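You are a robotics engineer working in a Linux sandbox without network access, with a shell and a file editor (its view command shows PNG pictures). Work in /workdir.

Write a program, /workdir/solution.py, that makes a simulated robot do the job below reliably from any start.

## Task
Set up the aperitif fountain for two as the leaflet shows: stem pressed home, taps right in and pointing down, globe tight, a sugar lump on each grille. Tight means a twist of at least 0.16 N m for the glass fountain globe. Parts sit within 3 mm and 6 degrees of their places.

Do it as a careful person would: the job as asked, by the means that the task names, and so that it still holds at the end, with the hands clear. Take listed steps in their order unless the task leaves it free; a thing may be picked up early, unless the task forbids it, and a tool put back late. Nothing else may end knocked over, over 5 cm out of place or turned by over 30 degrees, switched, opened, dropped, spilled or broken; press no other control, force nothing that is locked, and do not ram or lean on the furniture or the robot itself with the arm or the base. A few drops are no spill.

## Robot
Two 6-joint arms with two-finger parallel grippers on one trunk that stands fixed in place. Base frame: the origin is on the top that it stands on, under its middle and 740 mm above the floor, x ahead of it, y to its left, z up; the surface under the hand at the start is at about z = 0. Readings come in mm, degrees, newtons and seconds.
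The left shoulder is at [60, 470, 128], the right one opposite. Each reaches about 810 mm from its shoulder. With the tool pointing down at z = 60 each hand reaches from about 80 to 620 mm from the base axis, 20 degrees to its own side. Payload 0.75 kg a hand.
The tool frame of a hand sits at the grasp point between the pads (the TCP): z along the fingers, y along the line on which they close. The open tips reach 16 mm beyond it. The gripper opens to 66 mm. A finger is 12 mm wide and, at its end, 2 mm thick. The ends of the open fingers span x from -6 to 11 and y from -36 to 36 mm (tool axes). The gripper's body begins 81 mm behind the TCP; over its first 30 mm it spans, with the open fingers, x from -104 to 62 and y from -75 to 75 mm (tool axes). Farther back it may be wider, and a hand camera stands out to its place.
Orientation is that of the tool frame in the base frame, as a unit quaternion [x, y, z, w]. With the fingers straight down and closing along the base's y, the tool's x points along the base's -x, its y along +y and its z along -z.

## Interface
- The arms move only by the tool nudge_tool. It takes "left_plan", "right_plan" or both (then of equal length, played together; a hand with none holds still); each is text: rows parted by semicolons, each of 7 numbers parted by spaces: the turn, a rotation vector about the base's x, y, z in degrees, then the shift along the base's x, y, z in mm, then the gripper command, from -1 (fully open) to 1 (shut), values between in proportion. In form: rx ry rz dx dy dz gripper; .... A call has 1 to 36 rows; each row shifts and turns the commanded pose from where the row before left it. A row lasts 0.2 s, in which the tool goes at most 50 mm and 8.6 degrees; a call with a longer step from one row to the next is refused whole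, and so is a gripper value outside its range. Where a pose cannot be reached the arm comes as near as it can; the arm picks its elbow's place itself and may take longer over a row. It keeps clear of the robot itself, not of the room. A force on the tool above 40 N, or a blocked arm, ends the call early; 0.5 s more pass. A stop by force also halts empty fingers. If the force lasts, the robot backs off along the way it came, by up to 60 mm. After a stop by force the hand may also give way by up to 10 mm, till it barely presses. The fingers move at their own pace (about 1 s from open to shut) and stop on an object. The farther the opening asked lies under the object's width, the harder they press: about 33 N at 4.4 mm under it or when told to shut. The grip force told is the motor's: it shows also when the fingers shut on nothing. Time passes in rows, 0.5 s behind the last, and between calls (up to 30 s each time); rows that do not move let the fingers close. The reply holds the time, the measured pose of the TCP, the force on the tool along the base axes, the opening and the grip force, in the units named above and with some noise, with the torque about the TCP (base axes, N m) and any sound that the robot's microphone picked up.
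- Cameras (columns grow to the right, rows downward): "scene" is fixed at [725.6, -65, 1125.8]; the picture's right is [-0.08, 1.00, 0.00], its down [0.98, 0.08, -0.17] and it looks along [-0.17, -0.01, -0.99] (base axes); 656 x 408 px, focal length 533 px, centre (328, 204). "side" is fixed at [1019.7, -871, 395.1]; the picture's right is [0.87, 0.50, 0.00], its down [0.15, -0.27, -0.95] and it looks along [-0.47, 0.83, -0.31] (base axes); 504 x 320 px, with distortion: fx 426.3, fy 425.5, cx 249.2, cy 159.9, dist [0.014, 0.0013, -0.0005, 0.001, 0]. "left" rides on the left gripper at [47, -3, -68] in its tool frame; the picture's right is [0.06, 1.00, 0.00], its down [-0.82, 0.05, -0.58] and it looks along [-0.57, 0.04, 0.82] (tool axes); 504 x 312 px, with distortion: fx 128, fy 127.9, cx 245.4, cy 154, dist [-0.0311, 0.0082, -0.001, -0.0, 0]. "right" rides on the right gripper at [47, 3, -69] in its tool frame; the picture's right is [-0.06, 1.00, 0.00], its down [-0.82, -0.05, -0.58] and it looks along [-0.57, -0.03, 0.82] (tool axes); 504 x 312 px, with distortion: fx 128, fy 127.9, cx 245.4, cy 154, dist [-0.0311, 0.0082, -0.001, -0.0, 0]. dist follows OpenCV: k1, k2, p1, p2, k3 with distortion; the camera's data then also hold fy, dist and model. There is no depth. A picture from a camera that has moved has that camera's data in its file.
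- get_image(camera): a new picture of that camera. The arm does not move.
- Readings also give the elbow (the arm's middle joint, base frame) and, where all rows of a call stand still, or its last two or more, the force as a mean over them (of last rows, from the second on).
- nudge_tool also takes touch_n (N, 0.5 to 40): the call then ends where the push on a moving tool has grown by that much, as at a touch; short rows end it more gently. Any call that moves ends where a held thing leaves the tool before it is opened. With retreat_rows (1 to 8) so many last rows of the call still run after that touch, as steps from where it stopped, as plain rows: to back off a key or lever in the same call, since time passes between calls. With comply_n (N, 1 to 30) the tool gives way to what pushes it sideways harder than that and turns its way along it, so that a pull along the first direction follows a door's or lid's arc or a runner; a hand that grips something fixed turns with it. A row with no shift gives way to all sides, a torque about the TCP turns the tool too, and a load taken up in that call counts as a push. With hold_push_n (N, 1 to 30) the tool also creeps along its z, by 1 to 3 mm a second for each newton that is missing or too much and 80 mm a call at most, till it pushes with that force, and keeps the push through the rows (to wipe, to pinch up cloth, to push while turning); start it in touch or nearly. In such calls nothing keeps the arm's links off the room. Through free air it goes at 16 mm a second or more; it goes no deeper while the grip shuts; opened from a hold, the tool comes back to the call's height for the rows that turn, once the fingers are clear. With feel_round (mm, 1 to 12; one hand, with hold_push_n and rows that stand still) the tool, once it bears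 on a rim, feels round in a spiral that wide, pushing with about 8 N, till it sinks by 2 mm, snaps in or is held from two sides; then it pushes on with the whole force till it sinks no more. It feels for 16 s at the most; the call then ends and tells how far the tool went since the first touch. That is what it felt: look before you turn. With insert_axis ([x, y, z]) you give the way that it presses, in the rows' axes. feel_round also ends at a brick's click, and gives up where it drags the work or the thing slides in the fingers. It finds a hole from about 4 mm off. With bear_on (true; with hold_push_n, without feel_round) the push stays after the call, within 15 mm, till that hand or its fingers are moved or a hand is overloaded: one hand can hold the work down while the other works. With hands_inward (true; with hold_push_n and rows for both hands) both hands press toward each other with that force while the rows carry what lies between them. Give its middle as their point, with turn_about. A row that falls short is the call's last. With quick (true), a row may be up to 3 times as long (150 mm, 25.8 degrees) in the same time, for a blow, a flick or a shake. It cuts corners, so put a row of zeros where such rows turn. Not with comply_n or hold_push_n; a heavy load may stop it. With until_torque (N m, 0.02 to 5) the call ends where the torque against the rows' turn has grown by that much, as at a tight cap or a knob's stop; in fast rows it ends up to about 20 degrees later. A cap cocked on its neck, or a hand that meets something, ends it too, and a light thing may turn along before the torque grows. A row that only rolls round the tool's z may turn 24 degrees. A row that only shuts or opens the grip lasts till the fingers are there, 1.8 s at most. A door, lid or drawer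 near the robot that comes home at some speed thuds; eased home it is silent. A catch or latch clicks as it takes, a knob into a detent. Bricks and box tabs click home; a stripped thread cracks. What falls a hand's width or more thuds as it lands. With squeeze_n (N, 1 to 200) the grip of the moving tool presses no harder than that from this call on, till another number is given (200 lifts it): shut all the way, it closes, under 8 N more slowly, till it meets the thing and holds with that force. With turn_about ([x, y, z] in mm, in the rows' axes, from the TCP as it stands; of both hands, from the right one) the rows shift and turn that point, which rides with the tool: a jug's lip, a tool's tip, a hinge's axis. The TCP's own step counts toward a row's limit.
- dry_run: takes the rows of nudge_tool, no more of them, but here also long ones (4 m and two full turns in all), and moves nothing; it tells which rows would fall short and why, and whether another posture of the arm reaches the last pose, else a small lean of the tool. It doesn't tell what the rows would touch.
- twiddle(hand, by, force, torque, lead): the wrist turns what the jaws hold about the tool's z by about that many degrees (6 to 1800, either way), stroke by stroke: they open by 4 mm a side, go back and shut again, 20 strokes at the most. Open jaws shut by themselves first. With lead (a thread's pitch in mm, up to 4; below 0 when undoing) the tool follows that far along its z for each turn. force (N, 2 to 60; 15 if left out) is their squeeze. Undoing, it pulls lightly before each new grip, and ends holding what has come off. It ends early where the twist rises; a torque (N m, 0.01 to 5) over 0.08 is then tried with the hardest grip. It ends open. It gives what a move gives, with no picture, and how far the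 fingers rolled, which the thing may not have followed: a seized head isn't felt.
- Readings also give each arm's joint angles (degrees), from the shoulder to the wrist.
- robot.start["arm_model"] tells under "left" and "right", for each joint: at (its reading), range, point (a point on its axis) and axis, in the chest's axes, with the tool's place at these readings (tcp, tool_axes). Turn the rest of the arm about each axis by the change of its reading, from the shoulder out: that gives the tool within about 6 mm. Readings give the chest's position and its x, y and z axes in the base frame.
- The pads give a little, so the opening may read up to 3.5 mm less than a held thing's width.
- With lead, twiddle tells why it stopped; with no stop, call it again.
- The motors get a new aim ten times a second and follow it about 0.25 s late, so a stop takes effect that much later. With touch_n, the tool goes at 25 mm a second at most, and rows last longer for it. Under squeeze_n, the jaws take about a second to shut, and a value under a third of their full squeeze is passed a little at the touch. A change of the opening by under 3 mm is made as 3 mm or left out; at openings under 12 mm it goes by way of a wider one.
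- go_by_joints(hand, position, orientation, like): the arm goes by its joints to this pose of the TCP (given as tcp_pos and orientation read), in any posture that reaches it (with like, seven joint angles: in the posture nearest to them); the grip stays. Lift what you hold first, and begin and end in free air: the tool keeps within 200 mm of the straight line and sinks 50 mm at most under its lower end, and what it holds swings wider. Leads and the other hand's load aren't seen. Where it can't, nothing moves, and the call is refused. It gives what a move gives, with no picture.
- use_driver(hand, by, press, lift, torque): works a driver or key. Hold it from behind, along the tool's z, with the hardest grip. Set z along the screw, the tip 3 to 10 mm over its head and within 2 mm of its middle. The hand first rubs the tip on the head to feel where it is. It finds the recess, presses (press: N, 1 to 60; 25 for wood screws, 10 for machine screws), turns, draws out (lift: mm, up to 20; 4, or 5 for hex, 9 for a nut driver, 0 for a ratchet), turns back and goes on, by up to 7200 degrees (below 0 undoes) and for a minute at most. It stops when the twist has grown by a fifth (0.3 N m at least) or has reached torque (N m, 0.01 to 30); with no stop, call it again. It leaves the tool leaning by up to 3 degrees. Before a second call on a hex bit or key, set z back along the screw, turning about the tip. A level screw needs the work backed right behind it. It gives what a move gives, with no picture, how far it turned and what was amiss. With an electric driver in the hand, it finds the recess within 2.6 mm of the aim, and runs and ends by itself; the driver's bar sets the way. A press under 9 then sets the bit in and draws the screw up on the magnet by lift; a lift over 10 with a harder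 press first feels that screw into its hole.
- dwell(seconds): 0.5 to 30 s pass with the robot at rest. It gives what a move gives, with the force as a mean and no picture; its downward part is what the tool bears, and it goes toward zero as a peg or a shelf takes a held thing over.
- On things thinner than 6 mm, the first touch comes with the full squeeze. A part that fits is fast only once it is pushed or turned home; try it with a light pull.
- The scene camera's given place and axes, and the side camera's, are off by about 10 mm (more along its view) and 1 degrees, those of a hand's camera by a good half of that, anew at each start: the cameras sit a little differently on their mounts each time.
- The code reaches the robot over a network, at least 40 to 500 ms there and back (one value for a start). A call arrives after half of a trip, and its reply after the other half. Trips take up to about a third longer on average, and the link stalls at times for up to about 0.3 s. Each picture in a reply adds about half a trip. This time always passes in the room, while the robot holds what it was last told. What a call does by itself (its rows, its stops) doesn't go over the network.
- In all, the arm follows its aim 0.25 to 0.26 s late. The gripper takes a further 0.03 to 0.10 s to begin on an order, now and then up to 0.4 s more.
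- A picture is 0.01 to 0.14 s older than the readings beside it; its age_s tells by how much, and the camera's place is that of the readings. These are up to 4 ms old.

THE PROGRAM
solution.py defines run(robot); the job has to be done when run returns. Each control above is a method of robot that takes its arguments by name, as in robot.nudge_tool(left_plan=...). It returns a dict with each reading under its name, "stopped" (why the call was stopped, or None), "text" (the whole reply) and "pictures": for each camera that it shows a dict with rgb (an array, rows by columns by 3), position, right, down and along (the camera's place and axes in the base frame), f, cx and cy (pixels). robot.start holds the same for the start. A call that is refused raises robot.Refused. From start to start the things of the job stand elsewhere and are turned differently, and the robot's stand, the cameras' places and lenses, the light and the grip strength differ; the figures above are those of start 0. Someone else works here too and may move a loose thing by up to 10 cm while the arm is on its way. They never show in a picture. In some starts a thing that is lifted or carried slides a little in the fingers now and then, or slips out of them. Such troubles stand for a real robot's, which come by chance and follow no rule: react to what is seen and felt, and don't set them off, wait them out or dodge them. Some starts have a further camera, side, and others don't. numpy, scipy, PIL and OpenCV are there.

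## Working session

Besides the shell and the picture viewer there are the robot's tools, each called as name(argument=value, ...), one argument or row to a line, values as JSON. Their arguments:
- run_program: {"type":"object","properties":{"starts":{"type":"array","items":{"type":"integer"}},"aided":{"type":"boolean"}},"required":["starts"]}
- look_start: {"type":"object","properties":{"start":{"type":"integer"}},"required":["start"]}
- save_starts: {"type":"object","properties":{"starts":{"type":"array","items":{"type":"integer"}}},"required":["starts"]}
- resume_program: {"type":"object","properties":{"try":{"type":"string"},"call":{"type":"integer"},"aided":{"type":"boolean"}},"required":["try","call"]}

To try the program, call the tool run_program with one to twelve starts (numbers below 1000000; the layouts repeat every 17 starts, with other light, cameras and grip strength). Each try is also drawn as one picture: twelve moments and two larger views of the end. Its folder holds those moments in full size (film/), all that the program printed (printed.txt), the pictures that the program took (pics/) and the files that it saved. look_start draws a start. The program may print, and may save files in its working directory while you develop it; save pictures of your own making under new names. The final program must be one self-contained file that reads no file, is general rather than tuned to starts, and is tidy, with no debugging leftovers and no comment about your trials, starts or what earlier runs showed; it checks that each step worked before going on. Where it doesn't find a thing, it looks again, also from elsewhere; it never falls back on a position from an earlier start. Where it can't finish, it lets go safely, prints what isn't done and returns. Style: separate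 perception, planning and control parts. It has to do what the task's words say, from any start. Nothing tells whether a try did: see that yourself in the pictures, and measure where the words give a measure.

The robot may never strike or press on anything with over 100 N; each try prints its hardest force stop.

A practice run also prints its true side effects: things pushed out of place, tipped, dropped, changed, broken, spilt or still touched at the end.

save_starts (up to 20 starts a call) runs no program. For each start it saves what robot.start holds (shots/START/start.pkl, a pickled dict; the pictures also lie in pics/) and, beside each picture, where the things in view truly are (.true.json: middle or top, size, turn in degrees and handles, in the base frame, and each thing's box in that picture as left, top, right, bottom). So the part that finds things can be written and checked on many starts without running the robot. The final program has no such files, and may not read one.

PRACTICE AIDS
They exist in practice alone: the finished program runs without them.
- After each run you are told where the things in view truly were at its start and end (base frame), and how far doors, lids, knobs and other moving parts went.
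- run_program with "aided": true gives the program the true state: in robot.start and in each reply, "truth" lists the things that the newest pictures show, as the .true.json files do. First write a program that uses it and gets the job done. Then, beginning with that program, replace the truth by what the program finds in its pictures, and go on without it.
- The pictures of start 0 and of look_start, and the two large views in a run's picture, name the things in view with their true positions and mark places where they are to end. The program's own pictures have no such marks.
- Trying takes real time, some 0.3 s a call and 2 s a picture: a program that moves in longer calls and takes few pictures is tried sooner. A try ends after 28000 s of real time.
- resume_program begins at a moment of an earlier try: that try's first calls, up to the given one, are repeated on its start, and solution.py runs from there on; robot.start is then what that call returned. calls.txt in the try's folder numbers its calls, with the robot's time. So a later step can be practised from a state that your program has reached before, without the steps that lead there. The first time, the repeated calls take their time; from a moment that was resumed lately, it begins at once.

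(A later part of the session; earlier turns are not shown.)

View /workdir/start0/pics/000_scene.png

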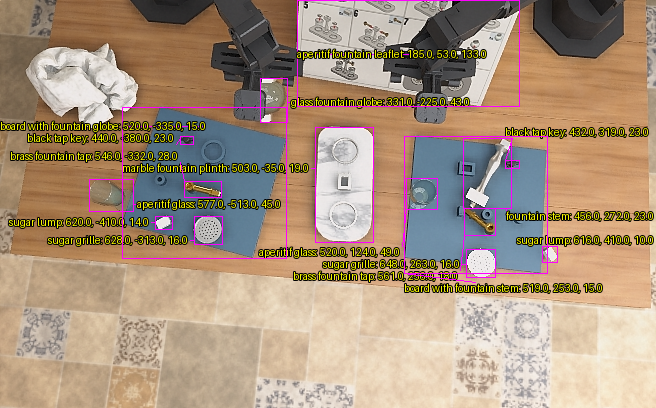

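```bash
cd /workdir && cat d3.py t9.py exp/s1.py; ls runs; ls runs/020_start9; grep -v "glide\|look\|travel\|settle\|jaws" runs/016_start9/trace.txt | cut -c1-220 | head -70
```

```text
exec(open('/workdir/d2.py').read().split("if __name__")[0])
def survey(room,P):
    f=Finder(room,P); room.front=f.table_front()
    for kind,pose in f.flat_things([PLINTH],1)+f.flat_things(BOARDS,2): room.add(kind,pose,[30,30,.1,.05,.05,2])
    room.add(LEAFLET,f.leaflet(),np.zeros(6)); room.clutter=f.clutter(); room.see(P)
    for kind in (GRILLE,GRILLE,STEM,GLOBE,TAP,TAP,GLASS,GLASS,LUMP,LUMP,KEY,KEY):
        pose=f.part(kind)
        if pose is not None: room.add(kind,pose,[3]*6)
def draw(room,P,fn=None,k=2):
    im=cv2.resize(np.clip(P.rgb[...,::-1],0,255).astype(np.uint8),None,fx=k,fy=k,interpolation=cv2.INTER_CUBIC)
    for b in room.bodies:
        for p in Edges(P,b.shape,b.pose(),spacing=2.5).pixels: cv2.circle(im,(int(((p[0]+.5)*k-.5)*16),int(((p[1]+.5)*k-.5)*16)),12,(255,0,255),-1,cv2.LINE_AA,4)
    for c,_ in room.clutter:
        for p in P.project(c.centres): cv2.circle(im,(int(p[0]*k),int(p[1]*k)),2,(0,0,255),-1)
    return im
if __name__=='__main__':
  for s in eval(sys.argv[1]):
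    st=start_of(s); room=Room(st); P=Picture('scene',st['pictures']['scene']); T=truth(s)+truth((s+17)%34); t0=time.time(); survey(room,P); out=[]
    pl=room.of_kind(PLINTH)[0]; off=pl.middle()-[t for t in T if 'plinth' in t['name']][0]['centre']
    for b in room.bodies:
        w=b.kind.name.split()[-1]
        tt=[t for t in T if (t['name'].startswith('board') and t['name'].endswith(b.kind.name.split()[0]) if w=='board' else t['name'].endswith(w) and not t['name'].startswith('board'))]
        m=place(b.pose()@shift(-96*X)) if w=='leaflet' else b.middle()
        if not tt: continue
        t=min(tt,key=lambda t:norm((m-off-t['centre'])[:2])); d=norm((m-off-t['centre'])[:2]); dy=(heading(b.pose()[:3,0])-t['yaw']+(90 if w=='leaflet' else 0)+180)%360-180
        tilt=angle_between(b.pose()[:3,2],Z)
        if d>18 or (w in('plinth','board','leaflet') and abs(dy)>4): out.append('%s d%d yaw%d'%(w,d,dy))
        elif w in('stem','globe','glass') and abs(tilt-t['tilt'])>25: out.append('(%s tilt %d/%d)'%(w,tilt,t['tilt']))
    print(s,len(room.bodies),'clutter',len(room.clutter),off.round(0),out,'%.0fs'%(time.time()-t0),flush=True)
    cv2.imwrite('v/s%d.jpg'%s,draw(room,P),[1,85])
exec(open('/workdir/t8.py').read().split("if __name__")[0].replace("        elif 'leaflet' in n","        elif n.startswith('board'): room.add(BOARDS['globe' in n],pose,sg)\n        elif 'leaflet' in n").replace("shift([*move,0])@pose","nudged(pose,move)").replace("move=(0,0)","move=np.zeros(6)").replace("for c in ['scene','side','left','right']:\n        try: d=json.load(open(f'/workdir/shots/{s}/","for c,u in itertools.product(['scene','side','left','right'],(s,s+17)):\n        try: d=json.load(open(f'/workdir/shots/{u}/").replace("            r=[]\n","            r=[]; room.bodies=[b for b in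 room.bodies if b.kind not in BOARDS]\n"))
for s in eval(sys.argv[1]):
    room,pl=make_room(s); t=time.time(); tr=plan_plinth(room,pl); step=difference(tr.goal,pl.pose()) if tr else np.zeros(6)
    print(s,place(pl.pose())[:2],round(heading(pl.pose()[:3,0])),'step',step[[0,1,5]],tr and (tr.side,round(tr.cost,1)),'%.1fs'%(time.time()-t))
    o,P=evaluate(s,step)
    def best(res): return min(float(x.split('(')[0]) for r in res for x in r.split('/'))
    print('      ',' '.join('%s %s'%(k[-5:],'|'.join(res[0].replace(' ','') for res in v)) for k,v in o.items()),flush=True)
def main(robot):
    robot.n,w,globe,seat,tr=unpk('/workdir/runs/016_start9/ck/0270_inside.pkl',robot); room=w.room; room.read(robot.start)
    hand=w.hands[tr.side]; other=OTHER[tr.side]
    plinth=[b for b in room.bodies if b.kind is PLINTH][0]
    say('start',rel(globe,seat),*state(hand))
    hand.push=-3*Z; hand.weight=0
    w.stroke(hand,globe,seat,42); say('stroked',rel(globe,seat),*state(hand),hand.heard)
    w.look(other); say('seen',rel(globe,seat),*true_of(w,globe))
    w.let_go(hand,globe,seat.host); w.look(other); say('let go',rel(globe,seat),*true_of(w,globe))
    w.back_off(hand); w.look(hand.side); w.look(other); say('backed',rel(globe,seat),*true_of(w,globe))
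    poses,widths,middles,costs=grips(GLOBE)
    at=seat.pose()@shift(Z*w.height(globe,seat))
    for s in SIDES:
        g,sweep=plan_stroke(Space(room,s,[globe],alone=True),at,poses,costs); say('sweep',s,sweep,float(angle_between(g[:3,2],-Z)),place(g),g[2,0])
    g,sweep=plan_stroke(Space(room,hand.side,[globe],alone=True),at,poses,costs)
    hand.opening=66; hand.travel(at@g@shift(-BACK_OFF*Z)); w.look(hand.side); hand.glide(at@g); hand.settle(at@g,1.5)
    checkpoint(w,'stroke',globe,seat,tr,g,sweep)
    for i in range(14):
        hand.set_jaws(0,8)
        start=seat.pose()@shift(Z*w.height(globe,seat))@g; axis=seat.pose()
        arc=turn_about(place(axis),axis[:3,2],-sweep*np.linspace(0,1,1+sweep//3))@start
        hand.push=-2*Z; hand.push_point=np.zeros(3)
        path=hand.postures(arc[1:])
        for piece in np.array_split(path,3):
            hand.follow(piece,18,free=False); say('  piece',difference(hand.tool.pose(),arc[-1]).round(1),*state(hand),hand.reply[hand.side+'_gripper_force'],hand.heard)
        hand.relax(); hand.set_jaws(66)
        globe.loosen([0.1,0.1,1,0.1,0.1,0.1]); plinth.loosen([.5,.5,0,0,0,.5])
        hand.follow(hand.postures(arc[::-1]),30)
        w.look(other); w.look(hand.side); say('stroke',i,rel(globe,seat),*true_of(w,globe),*true_of(w,plinth))
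        hand.settle(seat.pose()@shift(Z*w.height(globe,seat))@g,1.5)
        if 'crack' in hand.heard: break
    w.back_off(hand)
002_start0
003_start16
004_start3
005_start16
006_start16
007_start0
008_start2
009_start3
010_start2
011_start3
011_start5
012_start3
013_start3
014_start20
014_start3
014_start37
015_start5
016_start3
016_start4
016_start9
017_start9
018_start9
019_start9
020_start9
calls.txt
film
film.png
log.pkl
ov
pics
printed.txt
solution.py
st
trace.txt
mount True
mount True
['plinth', 'glass', 'grille', 'lump', 'tap', 'key', 'glass', 'grille', 'lump', 'tap', 'key', 'stem', 'globe', 'globe', 'stem', 'leaflet']
glass 0.55 [496.0, -152.0, 49.0] 179.00 0 est [ 498.52 -149.62   59.05] 1.19 2.64
grille 0.64 [613.0, -261.0, 16.0] 171.00 0 est [ 611.71 -260.55   18.38] -2.56 2.08
sugar lump 0.80 [629.0, -384.0, 14.0] 114.00 0 est [ 629.15 -380.87   17.66] 112.02 22.58
tap 0.51 [458.0, -356.0, 18.0] 50.00 15 est [ 459.71 -352.86   21.03] 49.91 13.02
key 0.48 [596.0, -462.0, 15.0] -41.00 0 est [ 594.9  -459.69   18.58] 62.42 17.35
glass 0.66 [669.0, 196.0, 46.0] -110.00 17 est [668.36 195.44  48.44] 179.65 16.50
grille 0.96 [610.0, 338.0, 16.0] -100.00 0 est [610.31 336.94  24.3 ] 120.00 11.09
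sugar lump 0.92 [630.0, 415.0, 14.0] -138.00 0 est [631.21 412.71  22.82] 44.24 5.41
tap 0.51 [530.0, 245.0, 18.0] -90.00 15 est [530.33 247.86  27.8 ] -94.68 9.84
key 0.55 [491.0, 402.0, 23.0] -39.00 0 est [489.13 400.74  20.25] 139.64 6.30
stem 0.54 [413.0, 217.0, 20.0] 124.00 89 est [412.15 217.5   21.04] 124.30 90.24
globe 0.66 [343.0, -304.0, 52.0] 147.00 0 est [ 342.99 -305.89   48.55] 1.40 0.03
== checkpoint 5 stem
inspected stem [413.0, 217.0, 20.0] 124.00 89 est [415.36 217.23  22.1 ] 123.83 88.79
costs [[0.8]]
plan left 0.80 14.40 tilt at goal 69.99 x up 0.94 [ -2.85  10.65 102.88]
taken [ 0.22 -0.83 -0.72  0.12  0.03  0.  ]
lifted [-0.23  0.7   0.07  0.14  0.34  0.31] [410.0, 219.0, 61.0] 124.00 89 est [410.19 220.59  61.88] 123.34 89.62
brought [-0.97  1.49 19.31  0.53 -0.55  0.95] [478.0, -16.0, 123.0] -9.00 1 est [477.45 -15.53 124.07] -9.31 0.74 [479.0, -17.0, 19.0] -10.00 0 est [479.   -16.59  18.97] -10.26 0.03
== checkpoint 29 brought
inside [-0.48 -0.45  7.45  0.03  0.36 -0.18]
== checkpoint 36 inside
  # 43 ['heard: snap']
home [ 1.14 -2.59 -0.68 -0.29 -0.68  0.18] snap
seen home [-0.44 -0.39 -0.15  0.21  0.01  0.59] [479.0, -17.0, 104.0] -8.00 0 est [478.59 -17.17 104.61] -9.66 0.18
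released [-0.1   0.05 -0.13  0.31 -0.1   0.46] [479.0, -17.0, 104.0] -8.00 0 est [478.87 -16.77 104.65] -9.76 0.29 [479.0, -17.0, 19.0] -10.00 0 est [479.14 -16.46  18.98] -10.22 0.03
== checkpoint 53 tap
inspected tap [458.0, -356.0, 18.0] 50.00 15 est [ 458.38 -356.02   16.89] 50.23 15.78
inspected tap [530.0, 245.0, 18.0] -90.00 15 est [530.04 245.06  17.95] -89.49 14.22
costs [[2.33 0.06]
 [ inf  inf]]
plan right 0.06 20.00 tilt at goal 30.15 x up -0.50 [47.8  -0.12  5.1 ]
taken [-0.86 -0.5   0.1  -0.08  0.15 -0.  ]
lifted [ 0.14  0.64 -0.29 -2.94 -1.09  0.56] [459.0, -357.0, 59.0] 54.00 14 est [ 456.77 -355.04   60.43] 48.65 13.51
brought [21.73 -0.35 -0.53 -0.5   0.04  1.15] [416.0, -7.0, 158.0] 173.00 1 est [416.1   -6.72 159.58] 171.70 0.63 [479.0, -17.0, 19.0] -10.00 0 est [479.12 -16.75  19.07] -10.34 0.07
== checkpoint 79 brought
inside [11.62  1.73  1.35  0.09  0.36  0.38]
== checkpoint 152 inside
home [-0.32 -1.24  0.79  0.12 -0.17  0.08] 
seen home [-0.34  1.22  1.69 -0.16  0.57 -0.28] [439.0, -9.0, 160.0] 171.00 1 est [437.72 -10.93 161.45] 170.37 0.61
released [-0.34  0.46  1.15 -0.66  1.97  0.14] [439.0, -9.0, 159.0] 171.00 2 est [437.85 -10.35 160.03] 170.78 2.11 [480.0, -16.0, 19.0] -11.00 0 est [478.95 -16.63  19.1 ] -10.36 0.06
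== checkpoint 174 tap
costs [[inf]]
NO PLAN tap
== checkpoint 174 key
inspected key [596.0, -462.0, 15.0] -41.00 0 est [ 596.12 -461.64   15.05] 133.55 2.67
inspected key [491.0, 402.0, 23.0] -39.00 0 est [490.12 401.04  22.39] 139.14 1.18
costs [[0.44]
 [0.44]]
plan left 0.44 27.40 tilt at goal 39.40 x up 0.63 [-0.   -3.46 26.21]
taken [-0.    0.59 -0.59 -0.03 -0.   -0.  ]
lifted [-0.15 -0.31  3.38 -6.52  0.71 -0.35] [491.0, 401.0, 67.0] -38.00 0 est [489.12 400.74  62.31] 140.76 8.54
brought [-0.28 -0.46 24.88 -0.48  0.35 -0.81] [410.0, -4.0, 200.0] -9.00 7 est [409.31  -5.4  200.08] 170.21 2.71 [480.0, -16.0, 19.0] -11.00 0 est [479.2  -16.36  19.13] -10.43 0.07
== checkpoint 197 brought
inside [-0.02  1.41  9.98  0.35  0.12 -0.26]
== checkpoint 205 inside
home [-0.39  1.27 -0.48  0.02  0.4  -0.31] 
seen home [ 0.44  0.9  -1.27  0.22  0.14  0.21] [410.0, -6.0, 175.0] -9.00 3 est [409.48  -6.3  173.9 ] 171.22 2.25
released [ 0.55  2.23  0.25  3.85 -0.95  0.9 ] [410.0, -6.0, 176.0] -9.00 2 est [409.52  -6.78 175.41] 171.95 3.28 [480.0, -16.0, 19.0] -11.00 0 est [479.28 -16.28  19.13] -10.48 0.07
== checkpoint 223 globe
inspected globe [343.0, -304.0, 52.0] 147.00 0 est [ 344.33 -304.06   53.72] -2.81 0.24
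costs [[0.]]
plan right 0.00 56 tilt at goal 59.95 x up 0.87 [-3.12 -1.8  95.77]
taken [ 0.4   0.23  1.06  0.18 -0.32 -0.  ]
lifted [-1.53 -0.87  3.57 -0.41  4.07  0.14] [342.0, -304.0, 96.0] 147.00 0 est [ 340.44 -308.56   94.81] -123.03 4.58
sweep 42
brought [-0.78  0.64 16.87  0.34  0.17  0.21] [479.0, -17.0, 245.0] -80.00 2 est [479.08 -15.62 245.09] -9.06 0.37 [480.0, -16.0, 19.0] -11.00 0 est [479.34 -16.24  19.12] -10.49 0.06
```

```bash
cd /workdir && grep -v "glide\|look\|travel\|settle" runs/020_start9/trace.txt | cut -c1-200 | head -80; grep "piece\|stroke" runs/018_start9/trace.txt | cut -c1-170 | tail -32
```

```text
now [-0.12  0.27  0.74  0.    0.05 -0.  ] [480.0, -18.0, 228.0] -81.00 0 est [479.51 -15.73 229.03] -9.26 0.06
shut 0 F [-1.5 -0.4 -0.8] T [0.   0.03 0.03] gap 66.00 sur [ 0.01  0.09  0.61  0.07 -0.48 -0.29] 0.20
[[ 0.09  0.02  0.    0.06  0.05  0.1 ]
 [ 0.2   0.1   0.    0.1   0.    0.  ]
 [66.   66.   66.   66.   66.   66.  ]
 [ 3.    2.6   0.   -1.9  -2.8  -1.9 ]]
    jaws 474 (66,) gap 66.00 grip 0.00
   seen [-0.03  0.29  0.72  0.07 -0.01  0.  ] [480.0, -18.0, 228.0] -81.00 0 est [479.44 -15.98 229.02] -9.31 0.05 [480.0, -16.0, 19.0] -11.00 0 est [479.27 -16.39  19.11] -10.55 0.06
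    jaws 481 (0, 6) gap 55.50 grip 8.20
shut 6 F [6.4 5.3 3.6] T [0.01 0.26 0.21] gap 55.50 sur [ 0.06  0.04  0.13 -0.21 -0.02  0.2 ] 7.80
[[ 0.33  0.15  0.2   0.32  0.43  0.33]
 [ 6.8   5.5   6.5   6.9   6.9   5.2 ]
 [54.9  54.6  53.7  54.   53.7  51.6 ]
 [ 3.9  -0.3   0.7  -0.4  -0.2  -0.4 ]]
    jaws 490 (66,) gap 66.00 grip 0.00
   seen [ 0.02  0.06  0.74  0.05 -0.05  0.  ] [479.0, -34.0, 228.0] -90.00 0 est [479.2  -31.28 229.07] -17.91 0.06 [479.0, -32.0, 19.0] -21.00 0 est [479.03 -31.4   19.11] -19.14 0.07
    jaws 496 (0, 9) gap 55.80 grip 6.30
shut 9 F [5.1 4.6 3.4] T [0.   0.15 0.21] gap 55.80 sur [ 0.14  0.07 -0.45 -0.55  0.35  0.38] 6.30
[[ 0.34  0.26  0.1   0.38  0.23  0.43]
 [ 8.3   6.8   6.    8.9   5.6   6.9 ]
 [54.6  54.3  52.5  53.4  52.5  51.3 ]
 [ 2.8   2.8   3.   -1.   -0.5   0.8 ]]
    jaws 505 (66,) gap 66.00 grip 0.10
   seen [ 0.05  0.02  0.75  0.05 -0.06  0.  ] [476.0, -47.0, 228.0] -99.00 0 est [475.94 -44.94 229.1 ] -26.85 0.08 [476.0, -45.0, 19.0] -29.00 0 est [475.82 -44.99  19.11] -28.08 0.09
    jaws 511 (0, 12) gap 55.50 grip 10.00
shut 12 F [3.  0.1 0.4] T [0.01 0.18 0.15] gap 55.20 sur [ 0.12 -0.25  0.31  0.05 -0.25 -0.26] 10.20
[[ 0.5   0.27  0.29  0.43  0.42  0.38]
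 [12.6   9.8   9.6  11.6  12.2  10.9 ]
 [54.6  53.7  51.3  51.6  51.9  51.3 ]
 [ 3.7   2.1   0.7  -1.7  -1.8  -3.2 ]]
    jaws 520 (66,) gap 66.00 grip 0.00
   seen [ 0.06  0.1   0.75  0.07 -0.07  0.  ] [475.0, -55.0, 228.0] -104.00 0 est [474.6  -53.56 229.1 ] -32.34 0.10 [475.0, -53.0, 19.0] -34.00 0 est [474.44 -53.63  19.11] -33.57 0.09
shut 0 F [ 0.1  0.3 -0.7] T [ 0.04 -0.08 -0.07] gap 66.00 sur [ 0.12 -0.35 -0.1  -0.31  0.02  0.35] 0.00
Traceback (most recent call last):
  File "solution.py", line 1900, in run
    try: main(spy)
         ~~~~^^^^^
  File "solution.py", line 1917, in main
    for piece in np.array_split(hand.postures(arc[1:]),6):
                                ~~~~~~~~~~~~~^^^^^^^^^
  File "solution.py", line 1532, in postures
    raise Trouble(f"the {self.side} hand cannot reach that far")
<run_path>.Trouble: the right hand cannot reach that far

  piece [ 0.8 -0.9  1.4 -0.3  0.1 60.1] F [8.  8.2 4.1] T [0.1  0.04 0.07] gap 55.20 sur [ 0.11 -1.33  0.89  0.29 -0.69 -0.15] 9.10 
  piece [ 0.9 -0.6  1.2 -0.1 -0.1 29.9] F [-3.  -3.4  0.4] T [ 0.21 -0.11  0.07] gap 54.90 sur [ 0.09  1.13 -0.22  0.19 -0.07 -0.17] 8.50 
  piece [ 1.  -0.9  0.8 -0.2  0.4  0.2] F [-6.2 -7.5 -0.2] T [ 0.08 -0.1   0.14] gap 54.90 sur [ 0.28  1.03  0.23 -0.62 -0.33  0.78] 8.50 
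stroke 6 [  0.11   0.7    2.97  -0.17  -0.14 -42.3 ] [481.0, -16.0, 230.0] -14.00 0 est [479.54 -15.   231.29] -51.50 0.21 [480.0, -16.0, 19.0] -11.00 0 est [479.18 -15.9
  piece [ 0.8 -1.2  2.5 -0.2 -0.1 60.3] F [6.4 5.9 4.2] T [-0.01  0.11  0.11] gap 54.30 sur [ 0.16 -1.36  0.97  0.02 -0.74  0.24] 6.00 
  piece [ 0.  -0.8  1.9 -0.2 -0.2 29.9] F [-4.7 -7.1  1. ] T [0.1  0.05 0.08] gap 54.00 sur [ 0.01  1.14  0.03  0.23 -0.33 -0.01] 5.20 
  piece [-0.3 -0.7  1.5 -0.2  0.1  0.3] F [-4.1 -8.2  0. ] T [ 0.07 -0.09  0.12] gap 54.00 sur [ 0.15  1.2  -0.01 -0.45 -0.18  0.74] 5.50 
stroke 7 [  0.1    0.67   2.48  -0.16  -0.12 -42.23] [480.0, -18.0, 230.0] -98.00 0 est [479.54 -15.01 230.82] -51.45 0.19 [480.0, -16.0, 19.0] -11.00 0 est [479.2  -15.9
  piece [ 0.  -2.1  3.1 -0.2 -0.2 60.4] F [4.2 4.3 4.5] T [-0.07  0.16  0.07] gap 54.60 sur [ 0.25 -0.98  0.41 -0.16 -0.52  0.52] 9.10 
  piece [-0.3 -1.1  2.7 -0.1 -0.  30.2] F [-4.8 -5.2  4.3] T [ 0.11 -0.07  0.09] gap 54.30 sur [ 0.14  1.56 -0.24 -0.27 -0.16  0.42] 8.90 
  piece [-0.5 -0.3  2.  -0.  -0.   0.7] F [-4.7 -5.7  4.9] T [-0.05  0.    0.09] gap 54.30 sur [ 0.17  1.9  -0.96 -0.51  0.51  0.7 ] 8.70 
stroke 8 [  0.12   0.72   2.27  -0.21  -0.15 -42.21] [479.0, -17.0, 230.0] -147.00 0 est [479.6  -14.97 230.61] -51.50 0.25 [480.0, -16.0, 19.0] -11.00 0 est [479.23 -16.
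  piece [ 0.4 -1.2  2.2  0.1 -0.5 60.2] F [5.  6.6 5.7] T [-0.04  0.14  0.09] gap 55.80 sur [ 0.19 -0.99  0.16 -0.5   0.07  0.59] 9.30 
  piece [ 0.4 -0.8  2.1 -0.  -0.3 30.7] F [-2.7 -4.8  3.7] T [ 0.14 -0.11  0.13] gap 55.80 sur [ 0.24  1.59 -0.4  -0.63  0.4   1.06] 9.00 
  piece [-0.2 -0.9  1.6 -0.1 -0.7  0.5] F [-3.1 -5.3  2.6] T [-0.04 -0.04  0.08] gap 55.80 sur [ 0.06  2.28 -1.9   0.34  1.22 -0.08] 9.40 
stroke 9 [  0.13   0.75   1.95  -0.2   -0.17 -42.22] [479.0, -15.0, 229.0] 145.00 0 est [479.57 -14.93 230.29] -51.48 0.26 [480.0, -16.0, 19.0] -11.00 0 est [479.2  -15.9
  piece [ 0.3 -1.3  1.9 -0.1 -0.2 60.9] F [5.9 5.6 3.8] T [-0.05 -0.05  0.06] gap 55.20 sur [ 0.27 -1.45  0.75 -0.64 -0.77  1.29] 5.80 
  piece [-0.1 -1.   1.4 -0.1 -0.4 30.3] F [-1.4 -1.2  2.4] T [ 0.13 -0.15  0.09] gap 55.20 sur [ 0.1   1.45 -0.62 -0.1   0.56  0.49] 5.50 
  piece [-0.5 -0.9  1.2 -0.2 -0.6  0.4] F [-2.  -3.   2.1] T [-0.03 -0.16  0.13] gap 55.20 sur [ 0.08  2.02 -1.75  0.28  1.14 -0.04] 5.90 
stroke 10 [  0.12   0.77   1.71  -0.13  -0.19 -42.32] [480.0, -15.0, 229.0] 78.00 0 est [479.54 -15.   230.06] -51.55 0.22 [480.0, -16.0, 19.0] -11.00 0 est [479.23 -16.0
  piece [ 0.3 -1.6  2.1  0.1 -0.2 60.3] F [7.7 7.  5.6] T [ 0.   -0.04  0.12] gap 54.00 sur [ 0.14 -1.01  0.28 -0.45 -0.23  0.6 ] 8.00 
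  piece [-0.1 -1.2  1.8  0.  -0.2 30.2] F [-4.7 -4.   3.5] T [ 0.13 -0.11  0.1 ] gap 54.00 sur [ 0.1   1.46 -0.26 -0.26  0.16  0.52] 7.50 
  piece [-0.3 -0.8  1.1  0.  -0.4  0.3] F [-3.2 -4.1  2.2] T [ 0.11 -0.04  0.11] gap 54.00 sur [ 0.02  1.76 -1.07  0.21  0.7   0.02] 8.30 
stroke 11 [  0.15   0.73   1.42  -0.11  -0.24 -42.31] [481.0, -16.0, 229.0] 19.00 0 est [479.55 -15.08 229.78] -51.64 0.25 [480.0, -16.0, 19.0] -11.00 0 est [479.26 -16.0
  piece [ 0.8 -1.3  2.7 -0.3 -0.7 60.7] F [6.  5.7 3. ] T [ 0.01 -0.2   0.07] gap 54.00 sur [ 0.13 -1.09  0.35 -0.29 -0.16  1.1 ] 8.60 
  piece [ 0.9 -0.4  2.  -0.3 -0.8 30.5] F [-2.  -2.5  1.7] T [-0.05 -0.1   0.07] gap 54.00 sur [ 0.08  1.37 -0.53  0.23  0.58  0.64] 9.10 
  piece [ 0.6 -0.6  1.8 -0.4 -0.7  0.5] F [-1.9 -5.5  1.2] T [-0.09 -0.16  0.31] gap 54.00 sur [ 0.07  1.75 -1.26  0.37  0.9   0.48] 8.20 
stroke 12 [  0.15   0.8    1.05  -0.07  -0.22 -42.21] [480.0, -18.0, 228.0] -70.00 0 est [479.46 -15.11 229.41] -51.55 0.22 [480.0, -16.0, 19.0] -11.00 0 est [479.16 -16.
  piece [ 1.8 -2.8  3.  -0.3 -0.8 59.9] F [8.5 7.1 5.7] T [-0.03 -0.01  0.12] gap 54.60 sur [ 0.19 -0.73 -0.03  0.2   0.43  0.46] 6.30 
  piece [ 3.6 -1.5  2.3 -0.1 -0.7 30. ] F [ 1.4 -1.7  1.5] T [ 0.12 -0.16  0.07] gap 54.60 sur [ 0.33  1.2  -0.06  0.17  0.4   0.48] 6.40 
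  piece [ 1.7 -1.   1.5  0.5 -0.6  0.1] F [-1.8 -5.   1. ] T [ 0.2  -0.03  0.25] gap 54.90 sur [ 0.23  1.71 -1.    0.23  0.86 -0.2 ] 6.10 
stroke 13 [  0.17   0.81   0.99  -0.05  -0.2  -42.21] [480.0, -18.0, 228.0] -81.00 0 est [479.47 -15.11 229.36] -51.58 0.20 [480.0, -16.0, 19.0] -11.00 0 est [479.16 -16.
```

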